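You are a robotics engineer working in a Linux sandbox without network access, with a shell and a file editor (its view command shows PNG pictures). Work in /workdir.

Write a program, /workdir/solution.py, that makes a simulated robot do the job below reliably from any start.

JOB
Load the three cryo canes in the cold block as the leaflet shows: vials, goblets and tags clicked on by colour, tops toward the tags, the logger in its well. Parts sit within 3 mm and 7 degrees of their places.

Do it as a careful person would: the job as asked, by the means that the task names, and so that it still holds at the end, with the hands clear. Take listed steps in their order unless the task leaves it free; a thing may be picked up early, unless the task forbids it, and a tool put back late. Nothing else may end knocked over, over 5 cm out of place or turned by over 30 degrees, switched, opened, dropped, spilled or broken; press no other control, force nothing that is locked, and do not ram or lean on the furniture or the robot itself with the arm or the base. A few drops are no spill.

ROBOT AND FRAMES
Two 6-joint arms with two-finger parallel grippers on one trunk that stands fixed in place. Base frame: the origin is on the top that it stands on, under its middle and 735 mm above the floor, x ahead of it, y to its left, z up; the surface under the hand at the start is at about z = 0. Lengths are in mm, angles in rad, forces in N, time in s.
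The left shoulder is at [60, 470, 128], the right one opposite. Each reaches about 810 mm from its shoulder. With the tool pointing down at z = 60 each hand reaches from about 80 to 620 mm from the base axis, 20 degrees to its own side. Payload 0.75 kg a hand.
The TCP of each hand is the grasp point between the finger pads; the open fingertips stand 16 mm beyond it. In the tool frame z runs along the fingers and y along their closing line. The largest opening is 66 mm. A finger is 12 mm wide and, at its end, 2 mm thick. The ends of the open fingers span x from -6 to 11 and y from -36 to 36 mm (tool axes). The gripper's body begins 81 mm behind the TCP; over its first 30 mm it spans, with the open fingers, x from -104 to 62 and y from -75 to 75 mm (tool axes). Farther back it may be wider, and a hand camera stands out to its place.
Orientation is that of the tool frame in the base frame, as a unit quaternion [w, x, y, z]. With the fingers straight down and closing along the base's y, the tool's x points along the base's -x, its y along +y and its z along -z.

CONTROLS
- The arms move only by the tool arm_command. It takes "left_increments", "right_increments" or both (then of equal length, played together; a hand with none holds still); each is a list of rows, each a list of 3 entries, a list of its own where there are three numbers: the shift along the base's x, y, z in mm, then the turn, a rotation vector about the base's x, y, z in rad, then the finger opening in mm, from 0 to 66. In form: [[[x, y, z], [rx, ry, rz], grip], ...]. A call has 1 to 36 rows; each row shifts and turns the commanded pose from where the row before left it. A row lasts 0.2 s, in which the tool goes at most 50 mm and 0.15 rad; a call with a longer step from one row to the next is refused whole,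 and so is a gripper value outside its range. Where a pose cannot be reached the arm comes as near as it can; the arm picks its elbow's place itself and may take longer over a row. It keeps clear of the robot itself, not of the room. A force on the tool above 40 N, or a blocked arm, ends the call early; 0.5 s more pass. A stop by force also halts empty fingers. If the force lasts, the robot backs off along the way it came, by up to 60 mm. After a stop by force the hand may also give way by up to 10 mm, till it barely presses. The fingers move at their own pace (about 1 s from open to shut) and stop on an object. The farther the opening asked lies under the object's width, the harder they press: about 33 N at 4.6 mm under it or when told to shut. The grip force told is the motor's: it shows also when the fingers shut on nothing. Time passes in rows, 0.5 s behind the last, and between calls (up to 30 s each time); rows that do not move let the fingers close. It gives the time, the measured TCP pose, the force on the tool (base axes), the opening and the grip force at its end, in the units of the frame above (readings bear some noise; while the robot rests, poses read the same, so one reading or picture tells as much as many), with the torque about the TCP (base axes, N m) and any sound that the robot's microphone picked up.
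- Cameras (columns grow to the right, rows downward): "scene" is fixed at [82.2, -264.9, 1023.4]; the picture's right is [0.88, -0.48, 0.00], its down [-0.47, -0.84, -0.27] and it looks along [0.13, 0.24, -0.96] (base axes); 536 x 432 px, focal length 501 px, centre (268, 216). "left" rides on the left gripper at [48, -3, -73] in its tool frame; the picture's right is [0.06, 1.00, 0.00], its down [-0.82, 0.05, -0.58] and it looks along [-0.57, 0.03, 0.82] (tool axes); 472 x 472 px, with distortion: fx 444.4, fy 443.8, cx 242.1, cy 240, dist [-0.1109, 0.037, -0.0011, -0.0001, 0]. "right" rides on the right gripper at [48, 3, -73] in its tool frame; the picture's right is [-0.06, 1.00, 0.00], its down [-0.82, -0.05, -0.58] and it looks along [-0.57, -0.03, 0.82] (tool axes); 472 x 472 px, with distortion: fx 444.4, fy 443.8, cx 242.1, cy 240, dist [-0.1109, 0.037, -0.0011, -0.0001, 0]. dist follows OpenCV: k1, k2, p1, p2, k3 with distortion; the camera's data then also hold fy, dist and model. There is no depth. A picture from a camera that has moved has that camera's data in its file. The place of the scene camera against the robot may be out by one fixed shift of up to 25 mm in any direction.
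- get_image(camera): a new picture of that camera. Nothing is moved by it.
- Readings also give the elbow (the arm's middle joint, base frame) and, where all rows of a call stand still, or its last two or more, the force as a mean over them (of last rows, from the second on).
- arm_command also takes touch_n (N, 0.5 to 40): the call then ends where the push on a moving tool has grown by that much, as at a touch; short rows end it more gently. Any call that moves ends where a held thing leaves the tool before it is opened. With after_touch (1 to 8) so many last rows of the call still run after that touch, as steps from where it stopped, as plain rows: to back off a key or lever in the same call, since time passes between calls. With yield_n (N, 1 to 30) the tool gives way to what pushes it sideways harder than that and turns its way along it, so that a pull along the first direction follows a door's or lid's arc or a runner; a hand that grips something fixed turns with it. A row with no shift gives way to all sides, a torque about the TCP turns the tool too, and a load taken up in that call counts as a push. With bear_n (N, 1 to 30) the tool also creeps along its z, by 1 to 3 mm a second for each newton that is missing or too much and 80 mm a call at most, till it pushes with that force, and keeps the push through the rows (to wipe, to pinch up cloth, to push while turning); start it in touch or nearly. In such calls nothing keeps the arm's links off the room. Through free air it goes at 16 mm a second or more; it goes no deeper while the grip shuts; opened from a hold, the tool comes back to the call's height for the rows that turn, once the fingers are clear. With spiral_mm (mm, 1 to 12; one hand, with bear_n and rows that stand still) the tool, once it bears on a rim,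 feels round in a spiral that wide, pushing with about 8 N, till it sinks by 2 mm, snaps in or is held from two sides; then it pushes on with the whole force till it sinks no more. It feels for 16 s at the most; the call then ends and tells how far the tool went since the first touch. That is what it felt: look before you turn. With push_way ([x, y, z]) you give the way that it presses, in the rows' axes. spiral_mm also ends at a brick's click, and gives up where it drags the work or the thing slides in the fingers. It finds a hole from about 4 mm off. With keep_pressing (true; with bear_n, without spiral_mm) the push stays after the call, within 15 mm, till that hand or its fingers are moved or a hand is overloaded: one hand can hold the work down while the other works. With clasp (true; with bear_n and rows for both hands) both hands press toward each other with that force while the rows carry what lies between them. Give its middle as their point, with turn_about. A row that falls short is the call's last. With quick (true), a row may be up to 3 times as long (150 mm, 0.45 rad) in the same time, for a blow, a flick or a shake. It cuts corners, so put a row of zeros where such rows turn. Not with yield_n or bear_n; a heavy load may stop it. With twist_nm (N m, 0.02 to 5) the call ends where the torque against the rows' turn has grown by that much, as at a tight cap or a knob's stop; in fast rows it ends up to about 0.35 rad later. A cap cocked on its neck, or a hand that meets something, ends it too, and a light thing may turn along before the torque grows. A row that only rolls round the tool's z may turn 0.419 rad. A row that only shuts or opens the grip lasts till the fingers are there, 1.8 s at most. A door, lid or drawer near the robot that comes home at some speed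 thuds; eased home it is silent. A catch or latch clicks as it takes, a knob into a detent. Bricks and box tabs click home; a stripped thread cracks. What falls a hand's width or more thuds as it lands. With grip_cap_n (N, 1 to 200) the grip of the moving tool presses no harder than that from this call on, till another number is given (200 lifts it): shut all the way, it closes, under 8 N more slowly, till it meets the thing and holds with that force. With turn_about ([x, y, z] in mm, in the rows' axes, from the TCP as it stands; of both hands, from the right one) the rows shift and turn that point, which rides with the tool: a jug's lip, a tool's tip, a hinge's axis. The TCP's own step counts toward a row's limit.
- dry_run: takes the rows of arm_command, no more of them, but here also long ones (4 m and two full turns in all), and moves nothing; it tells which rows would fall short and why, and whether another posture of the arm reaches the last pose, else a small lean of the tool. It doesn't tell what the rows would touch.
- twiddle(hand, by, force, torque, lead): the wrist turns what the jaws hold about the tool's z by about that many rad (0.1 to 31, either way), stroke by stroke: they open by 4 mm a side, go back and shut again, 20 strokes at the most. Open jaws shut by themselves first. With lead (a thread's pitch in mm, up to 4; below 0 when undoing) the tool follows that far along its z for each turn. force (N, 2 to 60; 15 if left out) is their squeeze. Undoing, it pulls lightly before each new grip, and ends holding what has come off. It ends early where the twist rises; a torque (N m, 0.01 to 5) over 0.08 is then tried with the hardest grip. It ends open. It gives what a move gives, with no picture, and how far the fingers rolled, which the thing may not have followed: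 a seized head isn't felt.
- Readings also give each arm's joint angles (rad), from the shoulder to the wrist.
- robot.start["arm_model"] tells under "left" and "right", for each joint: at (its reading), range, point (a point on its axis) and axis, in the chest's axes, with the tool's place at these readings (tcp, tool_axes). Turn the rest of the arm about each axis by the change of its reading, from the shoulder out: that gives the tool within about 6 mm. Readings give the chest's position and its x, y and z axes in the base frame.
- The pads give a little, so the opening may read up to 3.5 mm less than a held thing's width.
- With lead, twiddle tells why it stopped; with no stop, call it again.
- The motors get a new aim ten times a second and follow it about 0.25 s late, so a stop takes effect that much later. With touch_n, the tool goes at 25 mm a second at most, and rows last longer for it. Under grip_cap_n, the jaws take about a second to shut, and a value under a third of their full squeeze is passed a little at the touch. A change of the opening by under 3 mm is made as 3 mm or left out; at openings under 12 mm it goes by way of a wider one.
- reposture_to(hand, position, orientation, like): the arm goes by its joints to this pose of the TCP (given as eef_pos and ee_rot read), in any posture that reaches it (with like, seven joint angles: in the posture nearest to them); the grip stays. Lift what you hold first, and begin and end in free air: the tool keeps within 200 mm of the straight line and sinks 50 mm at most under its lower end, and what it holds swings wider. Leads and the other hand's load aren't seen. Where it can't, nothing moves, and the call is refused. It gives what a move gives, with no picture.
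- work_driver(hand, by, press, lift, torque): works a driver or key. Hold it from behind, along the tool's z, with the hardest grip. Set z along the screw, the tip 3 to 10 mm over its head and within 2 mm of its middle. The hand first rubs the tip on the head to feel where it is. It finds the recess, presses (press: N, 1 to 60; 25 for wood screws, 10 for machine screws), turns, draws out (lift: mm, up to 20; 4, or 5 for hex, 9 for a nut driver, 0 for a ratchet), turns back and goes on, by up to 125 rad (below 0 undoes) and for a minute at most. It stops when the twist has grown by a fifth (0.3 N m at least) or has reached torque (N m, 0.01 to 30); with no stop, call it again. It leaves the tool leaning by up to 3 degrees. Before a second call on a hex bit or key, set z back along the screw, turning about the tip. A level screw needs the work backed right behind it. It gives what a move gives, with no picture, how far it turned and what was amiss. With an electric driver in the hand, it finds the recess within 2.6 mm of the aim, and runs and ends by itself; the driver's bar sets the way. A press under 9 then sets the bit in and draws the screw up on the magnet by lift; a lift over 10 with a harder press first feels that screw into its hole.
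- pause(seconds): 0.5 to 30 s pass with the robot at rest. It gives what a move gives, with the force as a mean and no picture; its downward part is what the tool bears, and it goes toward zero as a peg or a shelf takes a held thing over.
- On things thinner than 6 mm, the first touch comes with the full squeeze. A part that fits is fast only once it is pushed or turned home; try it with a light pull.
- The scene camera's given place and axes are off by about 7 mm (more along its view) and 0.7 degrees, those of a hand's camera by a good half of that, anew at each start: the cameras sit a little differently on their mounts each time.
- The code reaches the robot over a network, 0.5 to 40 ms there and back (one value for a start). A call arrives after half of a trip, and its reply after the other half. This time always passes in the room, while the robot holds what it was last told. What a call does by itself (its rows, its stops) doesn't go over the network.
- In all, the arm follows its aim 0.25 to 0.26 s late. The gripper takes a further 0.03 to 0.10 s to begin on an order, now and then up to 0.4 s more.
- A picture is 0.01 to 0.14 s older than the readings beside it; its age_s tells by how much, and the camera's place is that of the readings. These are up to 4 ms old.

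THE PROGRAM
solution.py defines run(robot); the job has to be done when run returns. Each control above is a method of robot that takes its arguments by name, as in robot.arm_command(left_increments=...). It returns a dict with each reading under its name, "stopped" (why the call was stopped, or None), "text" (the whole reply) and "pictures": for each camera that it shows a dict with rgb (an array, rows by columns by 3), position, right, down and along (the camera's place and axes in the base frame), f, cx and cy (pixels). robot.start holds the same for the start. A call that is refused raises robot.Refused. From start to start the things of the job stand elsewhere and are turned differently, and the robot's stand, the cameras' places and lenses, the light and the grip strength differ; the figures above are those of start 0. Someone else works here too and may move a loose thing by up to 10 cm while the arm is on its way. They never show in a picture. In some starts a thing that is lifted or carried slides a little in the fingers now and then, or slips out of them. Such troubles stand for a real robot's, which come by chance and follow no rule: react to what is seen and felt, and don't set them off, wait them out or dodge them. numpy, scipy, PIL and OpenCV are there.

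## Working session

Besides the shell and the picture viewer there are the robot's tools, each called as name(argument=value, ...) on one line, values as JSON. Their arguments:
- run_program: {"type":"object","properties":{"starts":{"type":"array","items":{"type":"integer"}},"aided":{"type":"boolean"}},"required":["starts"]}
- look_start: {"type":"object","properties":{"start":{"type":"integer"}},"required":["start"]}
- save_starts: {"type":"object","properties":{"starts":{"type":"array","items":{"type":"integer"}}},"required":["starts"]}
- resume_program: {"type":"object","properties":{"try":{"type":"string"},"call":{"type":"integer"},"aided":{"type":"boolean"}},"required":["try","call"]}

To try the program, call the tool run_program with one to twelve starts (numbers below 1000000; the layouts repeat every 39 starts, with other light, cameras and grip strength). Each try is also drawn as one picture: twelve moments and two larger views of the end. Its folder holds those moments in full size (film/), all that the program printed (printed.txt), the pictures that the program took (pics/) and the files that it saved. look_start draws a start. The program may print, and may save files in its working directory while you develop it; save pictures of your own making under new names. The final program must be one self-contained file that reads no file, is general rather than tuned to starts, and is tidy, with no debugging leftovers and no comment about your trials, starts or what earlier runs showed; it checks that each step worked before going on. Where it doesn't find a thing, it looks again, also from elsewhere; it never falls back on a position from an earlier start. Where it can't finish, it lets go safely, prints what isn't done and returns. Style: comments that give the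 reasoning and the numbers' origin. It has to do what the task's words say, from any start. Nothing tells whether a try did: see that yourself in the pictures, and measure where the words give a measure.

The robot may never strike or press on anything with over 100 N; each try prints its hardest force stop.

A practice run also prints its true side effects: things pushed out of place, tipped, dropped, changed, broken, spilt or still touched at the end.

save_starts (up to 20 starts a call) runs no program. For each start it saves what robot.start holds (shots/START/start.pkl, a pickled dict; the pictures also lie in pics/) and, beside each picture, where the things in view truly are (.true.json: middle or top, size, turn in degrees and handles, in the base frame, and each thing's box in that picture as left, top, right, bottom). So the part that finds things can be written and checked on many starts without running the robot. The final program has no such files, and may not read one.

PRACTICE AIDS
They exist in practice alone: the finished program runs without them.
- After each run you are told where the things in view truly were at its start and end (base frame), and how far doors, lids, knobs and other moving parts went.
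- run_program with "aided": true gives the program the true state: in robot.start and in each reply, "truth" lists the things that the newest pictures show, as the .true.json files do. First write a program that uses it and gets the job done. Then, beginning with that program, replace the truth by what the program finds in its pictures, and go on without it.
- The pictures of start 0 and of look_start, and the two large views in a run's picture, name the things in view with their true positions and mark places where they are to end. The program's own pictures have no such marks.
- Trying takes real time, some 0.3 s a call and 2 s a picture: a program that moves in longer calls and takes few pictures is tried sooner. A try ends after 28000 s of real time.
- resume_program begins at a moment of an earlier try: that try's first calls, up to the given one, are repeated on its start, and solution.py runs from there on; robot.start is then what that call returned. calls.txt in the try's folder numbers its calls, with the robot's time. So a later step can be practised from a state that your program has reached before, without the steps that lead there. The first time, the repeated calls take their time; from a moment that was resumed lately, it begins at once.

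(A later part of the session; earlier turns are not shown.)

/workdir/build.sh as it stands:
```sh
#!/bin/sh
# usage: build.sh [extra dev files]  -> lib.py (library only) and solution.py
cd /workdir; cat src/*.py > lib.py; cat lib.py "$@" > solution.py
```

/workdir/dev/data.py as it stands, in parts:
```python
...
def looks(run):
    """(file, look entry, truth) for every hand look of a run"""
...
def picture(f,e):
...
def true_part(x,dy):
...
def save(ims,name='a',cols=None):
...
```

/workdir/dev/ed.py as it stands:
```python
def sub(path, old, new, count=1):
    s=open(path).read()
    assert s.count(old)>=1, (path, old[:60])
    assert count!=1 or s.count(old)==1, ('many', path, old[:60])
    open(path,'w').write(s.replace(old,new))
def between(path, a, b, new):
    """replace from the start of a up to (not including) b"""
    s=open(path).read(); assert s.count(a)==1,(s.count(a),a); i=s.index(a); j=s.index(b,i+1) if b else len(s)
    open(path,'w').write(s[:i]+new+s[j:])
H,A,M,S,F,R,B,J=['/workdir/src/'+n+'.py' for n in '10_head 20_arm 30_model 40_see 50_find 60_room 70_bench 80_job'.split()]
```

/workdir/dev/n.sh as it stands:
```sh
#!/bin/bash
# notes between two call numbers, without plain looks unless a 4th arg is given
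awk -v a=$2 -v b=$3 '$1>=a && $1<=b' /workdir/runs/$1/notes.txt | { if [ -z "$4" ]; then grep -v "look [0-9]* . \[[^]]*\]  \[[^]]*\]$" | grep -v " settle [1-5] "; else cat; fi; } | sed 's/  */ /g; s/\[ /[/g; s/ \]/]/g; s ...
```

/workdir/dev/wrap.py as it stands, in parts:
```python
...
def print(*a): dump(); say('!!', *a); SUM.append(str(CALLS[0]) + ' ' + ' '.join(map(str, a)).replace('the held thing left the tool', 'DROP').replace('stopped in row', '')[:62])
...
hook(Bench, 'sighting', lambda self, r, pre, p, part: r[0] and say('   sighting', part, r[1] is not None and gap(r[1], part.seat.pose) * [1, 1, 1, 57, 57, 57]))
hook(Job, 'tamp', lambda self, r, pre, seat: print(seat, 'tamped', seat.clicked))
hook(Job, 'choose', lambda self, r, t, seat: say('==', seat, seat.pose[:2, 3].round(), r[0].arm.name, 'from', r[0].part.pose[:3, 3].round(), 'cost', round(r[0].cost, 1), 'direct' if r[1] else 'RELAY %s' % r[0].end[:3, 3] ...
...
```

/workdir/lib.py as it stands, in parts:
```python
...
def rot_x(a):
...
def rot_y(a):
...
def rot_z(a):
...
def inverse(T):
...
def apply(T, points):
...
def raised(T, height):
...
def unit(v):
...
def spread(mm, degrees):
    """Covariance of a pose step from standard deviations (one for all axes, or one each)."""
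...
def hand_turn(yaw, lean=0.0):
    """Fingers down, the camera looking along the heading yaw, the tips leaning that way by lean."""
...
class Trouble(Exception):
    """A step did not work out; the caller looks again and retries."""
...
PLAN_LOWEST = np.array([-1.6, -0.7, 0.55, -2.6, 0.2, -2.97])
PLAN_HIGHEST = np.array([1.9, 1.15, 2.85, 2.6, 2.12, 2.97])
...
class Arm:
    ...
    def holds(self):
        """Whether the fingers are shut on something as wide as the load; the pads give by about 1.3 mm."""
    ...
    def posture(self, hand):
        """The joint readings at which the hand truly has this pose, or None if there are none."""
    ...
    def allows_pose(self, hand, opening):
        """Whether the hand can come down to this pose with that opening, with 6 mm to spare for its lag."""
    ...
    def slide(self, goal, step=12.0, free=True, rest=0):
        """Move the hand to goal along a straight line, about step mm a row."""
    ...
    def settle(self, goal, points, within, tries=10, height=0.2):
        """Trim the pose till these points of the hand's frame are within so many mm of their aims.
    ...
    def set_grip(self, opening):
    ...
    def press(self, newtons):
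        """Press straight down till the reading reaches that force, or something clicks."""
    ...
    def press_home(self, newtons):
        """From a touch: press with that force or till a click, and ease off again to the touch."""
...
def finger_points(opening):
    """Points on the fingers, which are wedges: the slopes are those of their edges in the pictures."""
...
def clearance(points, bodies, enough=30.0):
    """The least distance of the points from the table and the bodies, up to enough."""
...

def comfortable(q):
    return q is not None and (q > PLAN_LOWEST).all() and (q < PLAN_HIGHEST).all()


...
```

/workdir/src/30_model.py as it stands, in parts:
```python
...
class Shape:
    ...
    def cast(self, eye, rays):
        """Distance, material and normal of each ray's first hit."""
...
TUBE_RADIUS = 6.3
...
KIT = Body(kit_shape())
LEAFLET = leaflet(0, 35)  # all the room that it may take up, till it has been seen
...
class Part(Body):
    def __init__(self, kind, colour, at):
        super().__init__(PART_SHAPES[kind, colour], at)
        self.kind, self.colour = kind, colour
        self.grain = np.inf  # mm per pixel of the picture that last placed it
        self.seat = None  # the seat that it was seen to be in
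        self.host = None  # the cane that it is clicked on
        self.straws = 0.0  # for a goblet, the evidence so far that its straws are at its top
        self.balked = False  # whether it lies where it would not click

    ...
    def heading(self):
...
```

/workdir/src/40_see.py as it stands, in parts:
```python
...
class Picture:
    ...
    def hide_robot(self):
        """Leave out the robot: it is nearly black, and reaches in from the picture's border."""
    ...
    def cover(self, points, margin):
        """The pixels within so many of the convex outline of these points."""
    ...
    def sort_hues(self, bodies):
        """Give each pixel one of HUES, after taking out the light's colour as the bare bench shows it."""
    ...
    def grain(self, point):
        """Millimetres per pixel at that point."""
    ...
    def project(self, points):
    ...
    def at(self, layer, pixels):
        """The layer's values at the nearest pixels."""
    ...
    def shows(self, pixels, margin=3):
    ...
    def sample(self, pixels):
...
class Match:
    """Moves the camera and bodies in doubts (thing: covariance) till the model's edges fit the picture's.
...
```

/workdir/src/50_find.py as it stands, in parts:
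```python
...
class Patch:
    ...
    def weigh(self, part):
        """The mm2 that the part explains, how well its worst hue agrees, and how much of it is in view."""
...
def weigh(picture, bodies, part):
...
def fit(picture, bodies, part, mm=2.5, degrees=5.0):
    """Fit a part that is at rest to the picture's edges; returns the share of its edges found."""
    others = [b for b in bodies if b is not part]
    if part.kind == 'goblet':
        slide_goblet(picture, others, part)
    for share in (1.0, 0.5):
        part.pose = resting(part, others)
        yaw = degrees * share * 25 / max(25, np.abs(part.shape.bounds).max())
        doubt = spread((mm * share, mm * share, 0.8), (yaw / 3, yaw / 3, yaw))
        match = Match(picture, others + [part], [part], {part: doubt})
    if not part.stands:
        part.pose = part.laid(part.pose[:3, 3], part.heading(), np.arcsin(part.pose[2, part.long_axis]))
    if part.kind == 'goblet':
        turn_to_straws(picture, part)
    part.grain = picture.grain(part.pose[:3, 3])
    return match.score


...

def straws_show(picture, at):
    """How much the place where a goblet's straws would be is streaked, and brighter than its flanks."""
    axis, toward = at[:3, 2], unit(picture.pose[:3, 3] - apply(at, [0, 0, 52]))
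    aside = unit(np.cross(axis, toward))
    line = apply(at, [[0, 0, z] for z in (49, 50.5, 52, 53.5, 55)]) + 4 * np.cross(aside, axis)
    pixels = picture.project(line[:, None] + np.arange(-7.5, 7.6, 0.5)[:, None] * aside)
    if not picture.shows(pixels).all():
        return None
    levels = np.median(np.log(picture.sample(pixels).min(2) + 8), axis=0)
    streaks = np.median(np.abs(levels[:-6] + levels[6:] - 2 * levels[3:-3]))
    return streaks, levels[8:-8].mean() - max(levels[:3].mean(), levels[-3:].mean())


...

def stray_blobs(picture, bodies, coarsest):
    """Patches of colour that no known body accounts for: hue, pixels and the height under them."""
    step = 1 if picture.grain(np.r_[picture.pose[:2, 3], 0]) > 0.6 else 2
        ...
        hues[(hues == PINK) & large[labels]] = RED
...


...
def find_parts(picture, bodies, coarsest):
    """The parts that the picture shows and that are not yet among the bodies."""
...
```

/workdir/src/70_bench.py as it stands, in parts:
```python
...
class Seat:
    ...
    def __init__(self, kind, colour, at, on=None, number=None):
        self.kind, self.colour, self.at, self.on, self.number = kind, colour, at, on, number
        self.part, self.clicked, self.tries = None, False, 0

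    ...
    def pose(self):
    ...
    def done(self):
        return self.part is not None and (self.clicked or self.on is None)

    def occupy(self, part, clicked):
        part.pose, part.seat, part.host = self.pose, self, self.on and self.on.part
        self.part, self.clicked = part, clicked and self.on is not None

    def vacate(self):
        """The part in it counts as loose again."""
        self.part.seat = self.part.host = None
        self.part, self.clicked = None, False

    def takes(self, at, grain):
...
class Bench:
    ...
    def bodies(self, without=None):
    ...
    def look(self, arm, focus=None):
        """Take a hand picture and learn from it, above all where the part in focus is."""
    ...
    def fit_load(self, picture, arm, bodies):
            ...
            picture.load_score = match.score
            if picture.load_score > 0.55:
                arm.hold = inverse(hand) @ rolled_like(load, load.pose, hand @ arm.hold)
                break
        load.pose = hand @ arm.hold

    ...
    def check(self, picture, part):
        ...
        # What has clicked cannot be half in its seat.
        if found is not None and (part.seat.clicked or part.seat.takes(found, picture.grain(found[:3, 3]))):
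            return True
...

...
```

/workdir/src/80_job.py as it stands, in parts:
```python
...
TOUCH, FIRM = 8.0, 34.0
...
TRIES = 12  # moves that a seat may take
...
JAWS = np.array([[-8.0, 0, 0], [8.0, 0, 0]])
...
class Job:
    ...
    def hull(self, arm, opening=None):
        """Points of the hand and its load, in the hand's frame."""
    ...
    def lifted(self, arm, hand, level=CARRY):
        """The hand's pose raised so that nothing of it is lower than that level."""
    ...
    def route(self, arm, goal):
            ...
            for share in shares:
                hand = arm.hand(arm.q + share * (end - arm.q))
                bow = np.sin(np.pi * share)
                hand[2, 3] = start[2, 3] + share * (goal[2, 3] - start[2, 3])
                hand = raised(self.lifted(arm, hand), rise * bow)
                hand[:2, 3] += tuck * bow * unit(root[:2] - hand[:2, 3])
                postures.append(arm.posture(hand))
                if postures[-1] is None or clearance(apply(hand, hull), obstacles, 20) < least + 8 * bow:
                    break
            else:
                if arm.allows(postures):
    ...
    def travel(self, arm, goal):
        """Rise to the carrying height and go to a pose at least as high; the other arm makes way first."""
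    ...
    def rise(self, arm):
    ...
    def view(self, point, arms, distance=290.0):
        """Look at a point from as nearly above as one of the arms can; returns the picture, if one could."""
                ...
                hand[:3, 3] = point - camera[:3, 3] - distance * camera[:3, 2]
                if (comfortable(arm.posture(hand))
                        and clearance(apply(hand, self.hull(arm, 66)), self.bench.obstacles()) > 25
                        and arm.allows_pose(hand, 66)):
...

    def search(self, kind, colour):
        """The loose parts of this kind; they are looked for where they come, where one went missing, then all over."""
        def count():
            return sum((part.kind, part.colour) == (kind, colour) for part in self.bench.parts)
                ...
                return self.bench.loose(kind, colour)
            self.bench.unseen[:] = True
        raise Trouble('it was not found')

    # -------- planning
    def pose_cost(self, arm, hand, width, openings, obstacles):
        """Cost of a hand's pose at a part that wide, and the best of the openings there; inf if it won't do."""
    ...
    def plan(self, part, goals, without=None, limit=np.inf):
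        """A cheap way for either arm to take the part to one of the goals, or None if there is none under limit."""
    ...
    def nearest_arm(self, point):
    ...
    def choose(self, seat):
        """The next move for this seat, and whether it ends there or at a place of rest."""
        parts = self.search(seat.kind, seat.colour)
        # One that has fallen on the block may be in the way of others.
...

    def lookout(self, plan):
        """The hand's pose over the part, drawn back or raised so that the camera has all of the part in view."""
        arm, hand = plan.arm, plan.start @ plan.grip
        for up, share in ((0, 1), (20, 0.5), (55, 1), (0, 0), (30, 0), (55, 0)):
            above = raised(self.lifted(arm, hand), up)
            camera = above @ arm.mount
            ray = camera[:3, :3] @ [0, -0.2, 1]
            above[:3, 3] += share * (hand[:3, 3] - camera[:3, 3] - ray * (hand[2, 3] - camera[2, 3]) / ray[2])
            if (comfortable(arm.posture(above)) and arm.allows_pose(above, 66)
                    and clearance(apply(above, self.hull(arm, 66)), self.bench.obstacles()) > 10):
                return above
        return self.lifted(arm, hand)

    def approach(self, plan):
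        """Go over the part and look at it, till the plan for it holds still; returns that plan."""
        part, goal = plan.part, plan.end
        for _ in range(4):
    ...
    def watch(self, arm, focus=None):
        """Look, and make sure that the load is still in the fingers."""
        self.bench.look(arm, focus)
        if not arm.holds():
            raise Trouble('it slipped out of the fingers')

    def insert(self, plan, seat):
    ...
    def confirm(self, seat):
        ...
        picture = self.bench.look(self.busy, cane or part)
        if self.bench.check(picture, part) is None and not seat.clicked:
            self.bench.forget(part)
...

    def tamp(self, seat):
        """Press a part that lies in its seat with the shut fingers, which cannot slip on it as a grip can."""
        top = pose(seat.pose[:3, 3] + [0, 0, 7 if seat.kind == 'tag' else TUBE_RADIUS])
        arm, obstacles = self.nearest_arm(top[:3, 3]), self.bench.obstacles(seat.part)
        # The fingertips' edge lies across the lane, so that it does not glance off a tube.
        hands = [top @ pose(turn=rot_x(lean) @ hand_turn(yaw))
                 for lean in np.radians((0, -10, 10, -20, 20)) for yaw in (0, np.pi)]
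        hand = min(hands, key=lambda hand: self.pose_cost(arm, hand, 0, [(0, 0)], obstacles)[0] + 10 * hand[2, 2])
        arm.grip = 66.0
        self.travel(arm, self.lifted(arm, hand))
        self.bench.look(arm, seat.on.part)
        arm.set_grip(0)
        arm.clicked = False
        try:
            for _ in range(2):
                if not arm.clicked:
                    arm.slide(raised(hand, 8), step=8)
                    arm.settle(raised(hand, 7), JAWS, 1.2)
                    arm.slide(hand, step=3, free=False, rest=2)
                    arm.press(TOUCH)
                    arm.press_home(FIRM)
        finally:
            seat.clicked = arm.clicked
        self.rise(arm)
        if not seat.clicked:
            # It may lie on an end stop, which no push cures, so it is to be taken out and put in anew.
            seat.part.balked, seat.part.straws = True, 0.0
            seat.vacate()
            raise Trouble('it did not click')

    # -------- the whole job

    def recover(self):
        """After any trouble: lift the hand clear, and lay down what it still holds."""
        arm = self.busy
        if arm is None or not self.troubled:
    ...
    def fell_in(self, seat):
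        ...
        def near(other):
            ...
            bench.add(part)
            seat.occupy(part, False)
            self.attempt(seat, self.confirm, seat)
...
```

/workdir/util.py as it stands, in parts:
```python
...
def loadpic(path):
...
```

```bash
cd /workdir; grep -n "clicked" src/*.py | grep -v "arm.clicked\|self.clicked |=" | cut -c1-170; PYTHONPATH=dev python - <<'E'
from ed import *
sub(M,'''        self.host = None  # the cane that it is clicked on
''','''        self.host = None  # the cane that it sits on
        self.clicked = False  # whether it was heard to click there
''')
sub(B,"self.part, self.clicked, self.tries = None, False, 0","self.part, self.tries = None, 0")
sub(B,"(self.clicked or self.on is None)","(self.part.clicked or self.on is None)")
sub(B,"self.part, self.clicked = part, clicked and self.on is not None","self.part, part.clicked = part, clicked and self.on is not None")
sub(B,"        self.part, self.clicked = None, False\n","        self.part = None\n")
sub(B,"part.seat.clicked or","part.clicked or")
sub(J,"is None and not seat.clicked:","is None and not part.clicked:")
sub(J,"seat.occupy(part, False)","seat.occupy(part, any(other.clicked for other in bench.missed if near(other)))")
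between(J,"    def tamp(","    # -------- the whole job",'''    def tamp(self, seat):
        """Press a part that lies in its seat with the shut fingers, which cannot slip on it as a grip can."""
        part, top = seat.part, pose(seat.pose[:3, 3] + [0, 0, 7 if seat.kind == 'tag' else TUBE_RADIUS])
        arm, obstacles = self.nearest_arm(top[:3, 3]), self.bench.obstacles(part)
        # The fingertips' edge lies across the lane, so that it does not glance off a tube.
        hands = [top @ pose(turn=rot_x(lean) @ hand_turn(yaw))
                 for lean in np.radians((0, -10, 10, -20, 20)) for yaw in (0, np.pi)]
        hand = min(hands, key=lambda hand: self.pose_cost(arm, hand, 0, [(0, 0)], obstacles)[0] + 10 * hand[2, 2])
        arm.grip = 66.0
        self.travel(arm, self.lifted(arm, hand))
        self.bench.look(arm, seat.on.part)
        arm.set_grip(0)
        arm.clicked = False
        try:
            for _ in range(2):
                if not arm.clicked:
                    arm.slide(raised(hand, 8), step=8)
                    arm.settle(raised(hand, 7), JAWS, 1.2)
                    arm.slide(hand, step=3, free=False, rest=2)
                    arm.press(TOUCH)
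                    if arm.hand()[2, 3] < top[2, 3] - 7:
                        seat.vacate()
                        self.bench.parts.remove(part)
                        raise Trouble('the fingers found its place empty')
                    arm.press_home(FIRM)
        finally:
            part.clicked = arm.clicked
        self.rise(arm)
        if not part.clicked:
            # It may lie on an end stop, which no push cures, so it is to be taken out and put in anew.
            part.balked, part.straws = True, 0.0
            seat.vacate()
            raise Trouble('it did not click')

''')
# route: fall back on the joints' own way where the lifted pose is out of range
sub(J,'''                postures.append(arm.posture(hand))
                if postures[-1] is None or clearance(apply(hand, hull), obstacles, 20) < least + 8 * bow:
                    break
''','''                q = arm.posture(hand)
                if q is None and share < 0.2:
                    # The arm may have come to rest at a joint's end; from there the joints lead the way.
                    q, hand = direct, arm.hand(direct)
                if q is None or clearance(apply(hand, hull), obstacles, 20) < least + 8 * bow:
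                    break
                postures.append(q)
''')
sub(J,'''                hand = arm.hand(arm.q + share * (end - arm.q))
                bow = np.sin(np.pi * share)
''','''                direct, bow = arm.q + share * (end - arm.q), np.sin(np.pi * share)
                hand = arm.hand(direct)
''')
sub(R,'''def comfortable(q):
    return q is not None and (q > PLAN_LOWEST).all() and (q < PLAN_HIGHEST).all()''','''def comfortable(q, margin=0.0):
    return q is not None and (q > PLAN_LOWEST + margin).all() and (q < PLAN_HIGHEST - margin).all()''')
sub(J,"                if (comfortable(arm.posture(hand))\n","                if (comfortable(arm.posture(hand), 0.05)\n")
sub(J,'''    def search(self, kind, colour):
        """The loose parts of this kind; they are looked for where they come, where one went missing, then all over."""
        def count():''','''    def search(self, seat):
        """The loose parts for a seat; they are looked for where they come or went missing, then all over."""
        kind, colour = seat.kind, seat.colour

        def count():''')
sub(J,'''            self.bench.unseen[:] = True
        raise Trouble('it was not found')''','''            self.bench.unseen[:] = True
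        seat.tries += TRIES // 2  # two such searches are enough
        raise Trouble('it was not found')''')
sub(J,"self.search(seat.kind, seat.colour)","self.search(seat)")
E
grep -n "seat.clicked" src/*.py dev/wrap.py dev/inject.py | cut -c1-150; sed -i 's/seat.clicked))/seat.done))/' dev/wrap.py; ./build.sh dev/wrap.py; python -c "import lib"; ls dev
```

```text
src/20_arm.py:147:        self.clicked = False
src/20_arm.py:328:            if self.clicked or lacking < 1.5:
src/30_model.py:226:        self.host = None  # the cane that it is clicked on
src/70_bench.py:10:        self.part, self.clicked, self.tries = None, False, 0
src/70_bench.py:23:        return self.part is not None and (self.clicked or self.on is None)
src/70_bench.py:25:    def occupy(self, part, clicked):
src/70_bench.py:27:        self.part, self.clicked = part, clicked and self.on is not None
src/70_bench.py:32:        self.part, self.clicked = None, False
src/70_bench.py:77:        """The parts that are clicked on these canes, moved to where the canes are now."""
src/70_bench.py:177:        A cane that was lost sight of gets back what is clicked on it.
src/70_bench.py:219:        # What has clicked cannot be half in its seat.
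src/70_bench.py:220:        if found is not None and (part.seat.clicked or part.seat.takes(found, picture.grain(found[:3, 3]))):
src/80_job.py:454:        if self.bench.check(picture, part) is None and not seat.clicked:
src/80_job.py:485:        if not seat.clicked:
src/80_job.py:565:            # What has clicked is fast on its cane, whatever stopped the arm after that.
dev/wrap.py:58:hook(Job, 'tamp', lambda self, r, pre, seat: print(seat, 'tamped', seat.clicked))
A_left.npy
A_right.npy
Es.pkl
S.pkl
Ts.pkl
ba.pkl
ba.py
base.py
calls.py
cfg.py
colours.npy
data.py
e1.py
e2.py
ed.py
fing.py
hue.py
inject.py
kit.py
n.sh
pic.py
press_stats.py
seatstat.py
show.py
stub.py
survey.py
t1.py
t10.py
t11.py
t12.py
t13.py
t14.py
t15.py
t16.py
t17.py
t18.py
t19.py
t2.py
t20.py
t21.py
t3.py
t30.py
t31.py
t32.py
t33.py
t34.py
t35.py
t36.py
t37.py
t38.py
t39.py
t4.py
t40.py
t5.py
t50.py
t51.py
t52.py
t53.py
t54.py
t55.py
t6.py
t7.py
t8.py
t9.py
vis.py
wrap.py
x1.py
x2.py
```

```bash
cd /workdir/dev; export OMP_NUM_THREADS=1 OPENBLAS_NUM_THREADS=1; cat > t1.py <<'E'
from data import *
# goblet refit from wrong axial places, in close views
for r in sys.argv[1:]:
    LK=looks(r)[:135]
    for k,(f,e,t) in enumerate(LK):
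        if e['load']: continue
        P=[Part(*y[:3]) for y in e['parts']]
        for q,y in zip(P,e['parts']):
            q.seat=y[3] or None
        for q,y in zip(P,e['parts']):
            if q.kind=='goblet' and np.linalg.norm((e['pose']@inverse(e['mount']))[:2,3]-q.pose[:2,3])<45 and e['pose'][2,3]<200:
                p=picture(f,e); B=[KIT,LEAFLET]+P; p.sort_hues(B); at=q.pose.copy(); out=[]
                for s in (0,-40,-15,15,40):
                    for flip in (0,1):
                        q.pose=at@pose((0,0,s-13.8*flip),rot_y(np.pi*flip)); q.straws=0.05
                        iv=weigh(p,B,q)[2]; fit(p,B,q); d=inverse(at)@q.pose
                        out.append(('%d'%round(d[2,3]))+('F' if d[2,2]<0 else '')+('?' if iv<0.4 else ''))
                q.pose=at; print(r[4:],k,'seat' if y[3] else 'loose',round(e['pose'][2,3]),' '.join(out))
E
python t1.py 021_start{63,6,9,10} > /tmp/a.txt & python t1.py 021_start{18,19,20,25} > /tmp/b.txt; wait; cat /tmp/a.txt /tmp/b.txt
```

```text
start63 89 loose 156 -14F 0 -18F 0 -14F 0 -14F 0 -14F -1
start63 90 loose 109 6 6 6 5 -10F -10F 10 6 5? 8?
start63 91 loose 147 0 0 0 0 0 0 0 0 0 0
start63 92 loose 110 0 0 0? 0? 0 0 0 0 0 0
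start63 96 seat 151 -1 -1 -1? -40? -1 -15 -1 15 26F 12F
start63 97 seat 144 -1 -15F -1 -40 -1 -15 -1 -15F 34 -15F
start63 98 loose 150 -14F -2 -14F -2 -14F -2 -14F -2 -14F -2
start63 99 loose 117 -14F 4 -14F 1 -14F -3 -14F 4 -14F -9F
start63 103 seat 155 0 -6 -7 -7 -7 -6 14 -6 39 39
start6 96 loose 146 0 0 0 -1 -1 0 0 3 0 1
start6 97 loose 104 0? 0? 0? -1? 0? 0? 0 0 0 0
start6 101 seat 155 -3 -2 -3? -39? -3 -29F -3 1F 29F 15F
start6 102 seat 158 -1 -1 -1 -40 -1 -28F -1 -22F 28 -24F
start6 103 loose 150 0 0 0 0 0 0 0 0 0 0
start6 104 loose 112 0 1 0? 1? 0 1 0 1 0 1
start6 108 seat 157 0 0 0? -54F? 0 -29F 0 -1F 28F 25
start9 90 loose 157 0 0 0 0 0 0 0 0 0 0
start9 91 loose 159 0 0 0 0 0 0 0 0 0 0
start9 92 loose 121 0 0 0 0 0 0 0 -8F 0 0
start9 96 seat 162 0 2 -7 -39 -23F -29F 15 14 39 37
start9 97 loose 156 0 1 0 1 0 1 0 1 1 1
start9 98 loose 118 0 1 0 1 0 1 -10F 1 0 1
start9 102 seat 156 0 -5 -6 -9 -9 -5 14 -5 41 38
start10 93 loose 148 1 0 1 0 1 0 1 0 1 0
start10 94 loose 112 0 0 0? 0? 0 0 0 0 0 0
start10 98 seat 148 0 2 0? -39? 0 -16 0 14 28F 13F
start10 99 loose 146 0 0 0 0 0 0 0 0 0 0
start10 100 loose 113 0 0 0? 0? 0? 0? 0 0 0 0
start10 104 seat 148 1 1 1? -53F? 1 -28F 1 1F 40 19
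start18 94 loose 158 0 0 0 0 0 0 0 0 0 0
start18 95 loose 121 0 0 0 0 0 0 0 0 0 0
start18 99 seat 161 1 2 -25F -38 -23F -16 14 14 40 42
start18 100 loose 154 0 -1 0 -1 0 -1 0 -1 0 -1
start18 101 loose 116 0 1 0 1 0 1 0 3 0 0
start18 105 seat 156 -4 -5 -6 -8 -6 -6 14 -4 40 25F
start18 106 seat 154 1 -19F 1 -37 1 -28F 1 -23F 1 -22F
start19 94 loose 161 0 0 0 0 0 0 0 0 0 0
start19 95 loose 124 0 0 0? 0 0 0 0 0 0 0
start19 99 seat 164 0 0 0 -40 0 -15 0 13 20F 20
start19 100 loose 161 0 0 0 0 0 0 0 0 0 0
start19 101 loose 126 0 0 0? 0? 0 0 0 0 0 0
start19 105 seat 163 0 0 0 -40 -1 -15 0 0F 26F 19
start20 91 loose 154 0 0 0 0 0 0 0 0 0 0
start20 92 loose 118 0 0 0? 0? 0 0 0 0 0 0
start20 96 seat 155 0 0 0? -39? 0 -14 0 13 27F 14F
start20 98 loose 103 0 1 0? 1 0 1 0 1 0 1
start20 102 seat 154 0 0 0? -39 0 -14 0 -1F 28F 19
start25 85 loose 160 0 0 0 0 0 0 0 0 0 0
start25 86 loose 125 0 0 0 0 0 0 0 0 0 0
start25 90 seat 162 0 2 -7 -41 -23F -29F 15 14 39 40
start25 91 loose 154 0 0 0 0 0 0 0 0 0 0
start25 92 loose 109 0 0 0? 0 0 0 0 0 0 0
start25 96 seat 156 0 0 0? -39? 0 -15 0 0F 27F 28
```

```bash
cd /workdir/dev; export OMP_NUM_THREADS=1; python - <<'E'
from data import *
LK=looks('021_start63'); ims=[]
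for k in (89,90,91,98,99,100):
    f,e,t=LK[k]; p=picture(f,e); P=[Part(*y[:3]) for y in e['parts'] if y[0]=='goblet' and not y[3]]+([Part(*e['load'])] if e['load'] else [])
    im=p.rgb.copy()
    for q in P:
        turned=q.pose@pose((0,0,-13.8),rot_y(np.pi)@rot_z(np.pi))
        print(k,q.pose[:3,3],np.degrees(q.heading()).round(),[None if (s:=straws_show(p,a)) is None else np.array(s) for a in (q.pose,turned)])
        for z,c in ((-58.8,(255,0,0)),(45,(255,255,0)),(59,(0,0,255))):
            v=p.project(apply(q.pose,[0,0,z])); cv2.circle(im,(int(v[0]),int(v[1])),3,c,-1)
    ims.append(cv2.resize(im,(380,380),interpolation=cv2.INTER_AREA))
save(ims,cols=3)
E
cd ..; W=200 dev/n.sh 021_start63 1000 1135 all | grep -v settle
```

```text
89 [ 438.96 -337.18   14.06] 40.0 [None, array([ 0.05, -0.24], dtype=float32)]
89 [ 243.34 -338.37   13.5 ] 13.0 [array([ 0.15, -0.01], dtype=float32), None]
90 [ 438.96 -337.18   14.06] 40.0 [None, None]
90 [ 227.96 -342.26   16.69] -167.0 [None, array([ 0.01, -0.05], dtype=float32)]
91 [ 438.52 -336.25   13.6 ] 40.0 [array([ 0.17, -0.06], dtype=float32), None]
91 [ 227.96 -342.26   16.69] -167.0 [None, None]
98 [ 230.08 -341.57   14.11] -167.0 [None, array([0.06, 0.07], dtype=float32)]
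99 [ 228.71 -342.     14.28] -167.0 [None, array([0.08, 0.06], dtype=float32)]
100 [275.95 -50.38  69.61] 91.0 [None, array([0.01, 0.01], dtype=float32)]
1031 == green goblet no. 1 [277. 80.] right from [230. -343. 14.] cost 2.0 direct [-2.8 0. 0.4] 26 lean [7, 7] t 522 1.0
1037 look 89 r [219. -343. 62.] [0. -0.5 -1.7]
1065 look 90 r [244. -338. 31.] [-0. -0.1 -0.1]
1065 !! green goblet no. 1: it lies otherwise than it seemed
1110 == green goblet no. 1 [277. 80.] right from [439. -337. 14.] cost 1.8 direct [2.8 0. -5.6] 26 lean [7, 7] t 542 1.1
1113 look 91 r [411. -355. 65.] [0.1 0.1 0.7]
1117 look 92 r [434. -340. 28.] [0.4 -0.3 0.2]
1125 look 93 r [276. 75. 66.] [-0.1 0.1 -0.1] hold 0.91 [-6.4 -0. -2.4] [-81.2 -0.1 8.8] 
1127 look 94 r [276. 74. 48.] [-0.4 0.1 0.1] hold 0.9 [-5.7 -0.2 -1.8] [-82.7 -0.2 7.3] 
1128 look 95 r [276. 74. 48.] [-0. 0. -0.2] hold 0.88 [-5.6 -0.2 -1.6] [-83. -0.3 7.] 
1130 press 8.0 calls 1 F [-1.3 -3.1 8.5] moved [-0.4 0.1 -0.9] at [276. 79.3 36.9]
```

View /workdir/v/a.png

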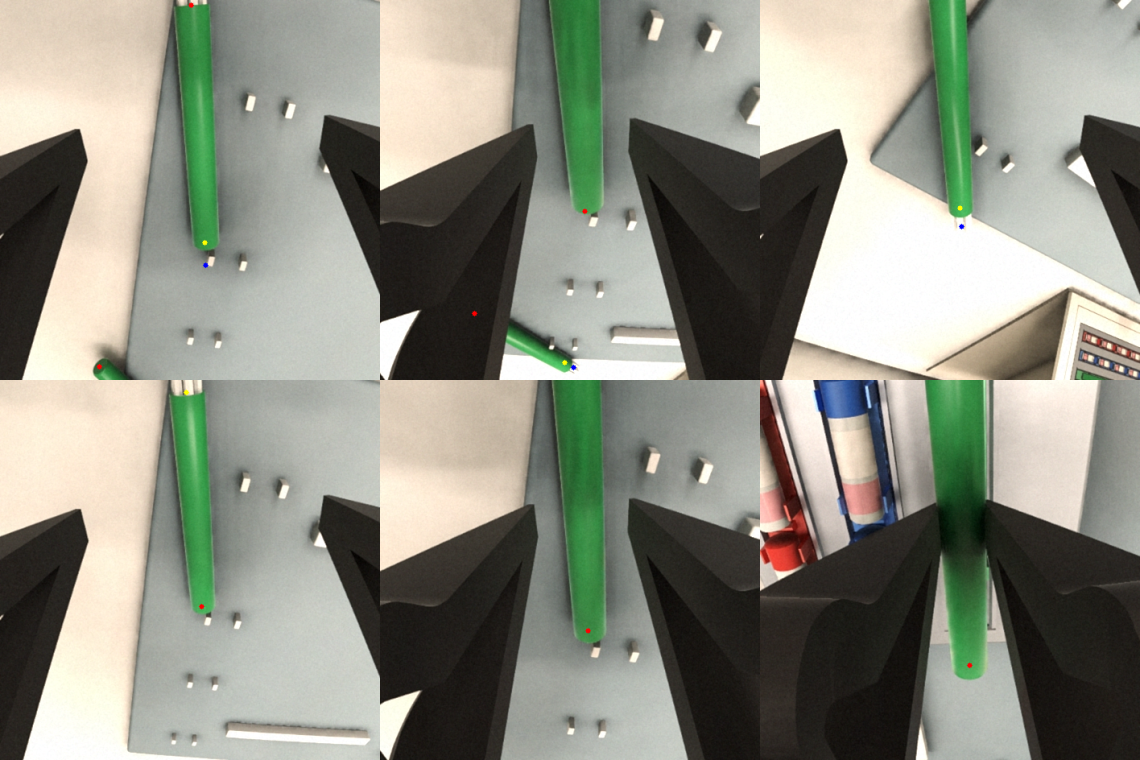

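```bash
cd /workdir/dev; export OMP_NUM_THREADS=1 OPENBLAS_NUM_THREADS=1; cat > t1.py <<'E'
from data import *
import json
def measure(picture,bodies,at):
    eye=picture.pose[:3,3]
    axis, toward = at[:3, 2], unit(eye - apply(at, [0, 0, 52]))
    aside = unit(np.cross(axis, toward))
    line = apply(at, [[0, 0, z] for z in (49, 50.5, 52, 53.5, 55)]) + 4 * np.cross(aside, axis)
    points=line[:, None] + np.arange(-7.5, 7.6, 0.5)[:, None] * aside
    s=straws_show(picture,at)
    if s is None: return None
    d,m,n,o=cast(eye,unit(points.reshape(-1,3)-eye),bodies)
    hid=(d<np.linalg.norm(line[2]-eye)-5).mean()
    return s[0],s[1],1-np.bincount(m).max()/len(m),picture.grain(line[2]),abs(axis@toward),hid
rows=[]
for r in (63,6,9,10,18,19,20,25):
    LK=looks(f'021_start{r}')[:135]; T={}
    for cam in ('scene','right','left'):
        for x in json.load(open(f'/workdir/shots/{r%39}/pics/000_{cam}.true.json')):
            if 'gob' in x['name']: T[tuple(x['centre'])]=true_part(x,LK[5][1]['dy'])
    taken=[]
    for k,(f,e,t) in enumerate(LK):
        held=e['load'] and e['load'][0]=='goblet'
        if held and not LK[k-1][1]['load']:
            h=(LK[k-1][1]['pose']@inverse(e['mount']))[:2,3]
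            for c in list(T):
                if np.linalg.norm(T[c].pose[:2,3]-h)<45: del T[c]
        G=[Part(g.kind,g.colour,g.pose) for g in T.values()]+([Part(*e['load'])] if held else [])
        p=None
        for g in G:
            d=g.pose[:3,3]-e['pose'][:3,3]
            if unit(d)@e['pose'][:3,2]<0.75 or np.linalg.norm(d)>444: continue
            p=p or picture(f,e); B=[KIT,LEAFLET]+[Part(*y[:3]) for y in e['parts'] if np.linalg.norm(y[2][:3,3]-g.pose[:3,3])>45 or y[3]]
            for fg in np.split(finger_points(e['opening']),2): p.hidden|=p.cover(apply(p.pose@inverse(e['mount']),fg[fg[:,2]>-50]),2)
            inhand=held and g is G[-1]
            if not inhand:
                for sh in (1,.3): m=Match(p,B+[g],[g],{g:sh*spread((2,2,1),(2,2,1))})
                if m.score<.5: continue
            turned=g.pose@pose((0,0,-13.8),rot_x(np.pi))
            for end,at in ((1,g.pose),(0,turned)):
                s=measure(p,B,at)
                if s: rows.append((r,k,bool(inhand),end,*s))
R=np.array(rows,float); np.save('/tmp/straws.npy',R)
ev=R[:,4]+.2*R[:,5]-.06
for inhand in (0,1):
  for far in (0,1):
    for clutter in (0,1):
        for end in (1,0):
            m=(R[:,2]==inhand)&(R[:,3]==end)&((R[:,6]>0.03)==clutter)&((R[:,7]>.55)==far)
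            if m.any(): print('hand'*inhand,'far' if far else 'near','clutter' if clutter else 'plain','straws' if end else 'closed',m.sum(),np.percentile(ev[m],[0,10,50,90,100]))
print(R[((ev>0)!=(R[:,3]==1))])
E
python t1.py
```

```text
Traceback (most recent call last):
  File "/workdir/dev/t1.py", line 19, in <module>
    if 'gob' in x['name']: T[tuple(x['centre'])]=true_part(x,LK[5][1]['dy'])
                ~^^^^^^^^
TypeError: string indices must be integers, not 'str'
```

```bash
cd /workdir/dev; export OMP_NUM_THREADS=1 OPENBLAS_NUM_THREADS=1; sed -i "s/true.json')):/true.json'))['things']:/" t1.py; python t1.py
```

```text
 near plain straws 22 [0.1  0.18 0.36 0.48 0.65]
 near plain closed 19 [-0.27 -0.18 -0.06 -0.05 -0.03]
 near clutter straws 2 [0.46 0.46 0.47 0.48 0.48]
 near clutter closed 5 [-0.13 -0.07  0.03  0.11  0.15]
 far plain straws 13 [0.07 0.09 0.36 0.51 0.53]
 far plain closed 15 [-0.06 -0.06 -0.06 -0.05 -0.05]
 far clutter straws 15 [0.23 0.24 0.36 0.57 0.68]
 far clutter closed 6 [-0.11 -0.11 -0.08 -0.07 -0.07]
hand near plain closed 9 [-0.05 -0.05 -0.05 -0.05 -0.05]
hand near clutter straws 30 [0.17 0.33 0.51 0.69 0.85]
hand near clutter closed 9 [-0.14 -0.14 -0.09  0.03  0.1 ]
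[[63.   89.    0.    0.    0.21 -0.02  0.21  0.4   0.62  0.  ]
 [63.   90.    0.    0.    0.06  0.08  0.21  0.32  0.76  0.  ]
 [63.   98.    0.    0.    0.11  0.04  0.21  0.43  0.72  0.  ]
 [63.   99.    0.    0.    0.07  0.06  0.23  0.33  0.72  0.  ]
 [ 9.   95.    1.    0.    0.04  0.61  0.08  0.29  0.73  0.  ]
 [18.   98.    1.    0.    0.03  0.2   0.12  0.31  0.75  0.  ]]
```

```bash
cd /workdir; PYTHONPATH=dev python - <<'E'
from ed import *
between(F,"def straws_show(","def stray_blobs(",'''def straws_show(picture, others, at):
    """Evidence for straws on a goblet in this pose: their place is streaked, and brighter than its flanks."""
    eye, axis = picture.pose[:3, 3], at[:3, 2]
    aside = unit(np.cross(axis, eye - apply(at, [0, 0, 52])))
    line = apply(at, [[0, 0, z] for z in (49, 50.5, 52, 53.5, 55)]) + 4 * np.cross(aside, axis)
    points = line[:, None] + np.arange(-7.5, 7.6, 0.5)[:, None] * aside
    pixels = picture.project(points)
    if not picture.shows(pixels).all():
        return 0.0
    levels = np.median(np.log(picture.sample(pixels).min(2) + 8), axis=0)
    streaks = np.median(np.abs(levels[:-6] + levels[6:] - 2 * levels[3:-3]))
    brighter = levels[8:-8].mean() - max(levels[:3].mean(), levels[-3:].mean())
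    # Straws make about 0.4 of this measure, a plain background 0, chocks and the like up to 0.2.
    cluttered = np.ptp(cast(eye, unit(points.reshape(-1, 3) - eye), others)[1]) > 0
    return np.clip(streaks + 0.2 * brighter - (0.22 if cluttered else 0.06), -0.06, 0.25)


def turn_to_straws(picture, others, goblet):
    """A goblet's green tube looks the same from both ends, so see at which one the straws are."""
    turned = goblet.pose @ pose((0, 0, -13.8), rot_x(np.pi))
    here, there = (straws_show(picture, others, at) for at in (goblet.pose, turned))
    goblet.straws += (here - there) / picture.grain(turned[:3, 3]) ** 2
    if goblet.straws < 0:
        goblet.pose, goblet.straws = turned, -goblet.straws


''')
sub(F,"turn_to_straws(picture, part)","turn_to_straws(picture, others, part)")
sub(B,'''            if picture.load_score > 0.55:
                arm.hold =''','''            if picture.load_score > 0.55:
                if load.kind == 'goblet':
                    turn_to_straws(picture, self.bodies(), load)
                arm.hold =''')
sub(J,'''        """Look, and make sure that the load is still in the fingers."""
        self.bench.look(arm, focus)
        if not arm.holds():
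            raise Trouble('it slipped out of the fingers')
''','''        """Look, and make sure that the load is still in the fingers, and the right way round."""
        top = arm.hold[:3, 2]
        self.bench.look(arm, focus)
        if not arm.holds():
            raise Trouble('it slipped out of the fingers')
        if arm.hold[:3, 2] @ top < 0:
            raise Trouble('it is the other way round')
''')
between(J,"    def lookout(","    def approach(",'''    def lookout(self, plan):
        """The hand's pose over the part, drawn back or raised so that the camera has all of the part in view."""
        arm, hand = plan.arm, plan.start @ plan.grip
        # A goblet needs the picture's whole height; anything else can be nearer the hand's side of it.
        point, row = (plan.start[:3, 3], -0.02) if plan.part.kind == 'goblet' else (hand[:3, 3], -0.2)
        for up, share in ((0, 1), (20, 0.5), (55, 1), (0, 0), (30, 0), (55, 0)):
            above = raised(self.lifted(arm, hand), up)
            camera = above @ arm.mount
            ray = camera[:3, :3] @ [0, row, 1]
            above[:3, 3] += share * (point - camera[:3, 3] - ray * (point[2] - camera[2, 3]) / ray[2])
            if (comfortable(arm.posture(above)) and arm.allows_pose(above, 66)
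                    and clearance(apply(above, self.hull(arm, 66)), self.bench.obstacles()) > 10):
                return above
        return self.lifted(arm, hand)

''')
E
./build.sh dev/wrap.py; cd dev; export OMP_NUM_THREADS=1 OPENBLAS_NUM_THREADS=1; cat > bright.py <<'E'
from data import *
# find_parts on the early overview pictures under changed exposure
tot={}
for r in sys.argv[1:]:
    LK=looks(r); level=np.percentile(loadpic(f'/workdir/runs/{r}/pics/000_left.png')['rgb'].mean(2),85)
    first=next(k for k,(f,e,t) in enumerate(LK) if e['load'] and e['load'][0]=='vial')
    known=[Part(*y[:3]) for y in LK[first-1][1]['parts'] if y[0]!='cane']
    for k,(f,e,t) in enumerate(LK[:first]):
        if e['name']!='left' or not e['score'] or e['load'] or e['pose'][2,3]<200: continue
        for aim in (0,115,245,265):
            d=loadpic(f); d['rgb']=np.clip(d['rgb']*((aim/level) if aim else 1.),0,255).astype(np.uint8)
            p=Picture(d); p.hide_robot(); p.pose=e['pose'].copy()
            for fg in np.split(finger_points(e['opening']),2): p.hidden|=p.cover(apply(p.pose@inverse(e['mount']),fg[fg[:,2]>-50]),2)
            B=[KIT,LEAFLET]+[Part(*y[:3]) for y in e['parts'] if y[0]=='cane']; p.sort_hues(B)
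            F=find_parts(p,B,1.0)
            good=[q for q in F if any(o.shape is q.shape and np.linalg.norm(o.pose[:3,3]-q.pose[:3,3])<5 and o.pose[:3,2]@q.pose[:3,2]>.95 for o in known)]
            t=tot.setdefault(aim,[0,0]); t[0]+=len(good); t[1]+=len(F)-len(good)
            if len(F)>len(good): print(r,k,aim,[(str(q),q.pose[:3,3].round()) for q in F if q not in good])
print(tot)
E
python bright.py 021_start{63,6,9,10} & python bright.py 021_start{18,19,20,25}; wait
```

```text
021_start9 1 245 [('blue vial', array([304., 215.,  21.]))]
021_start9 1 265 [('blue vial', array([304., 215.,  21.]))]
021_start9 22 265 [('green tag', array([239., 153.,  47.]))]
{0: [89, 0], 115: [89, 0], 245: [88, 1], 265: [88, 2]}
{0: [97, 0], 115: [97, 0], 245: [97, 0], 265: [97, 0]}
```

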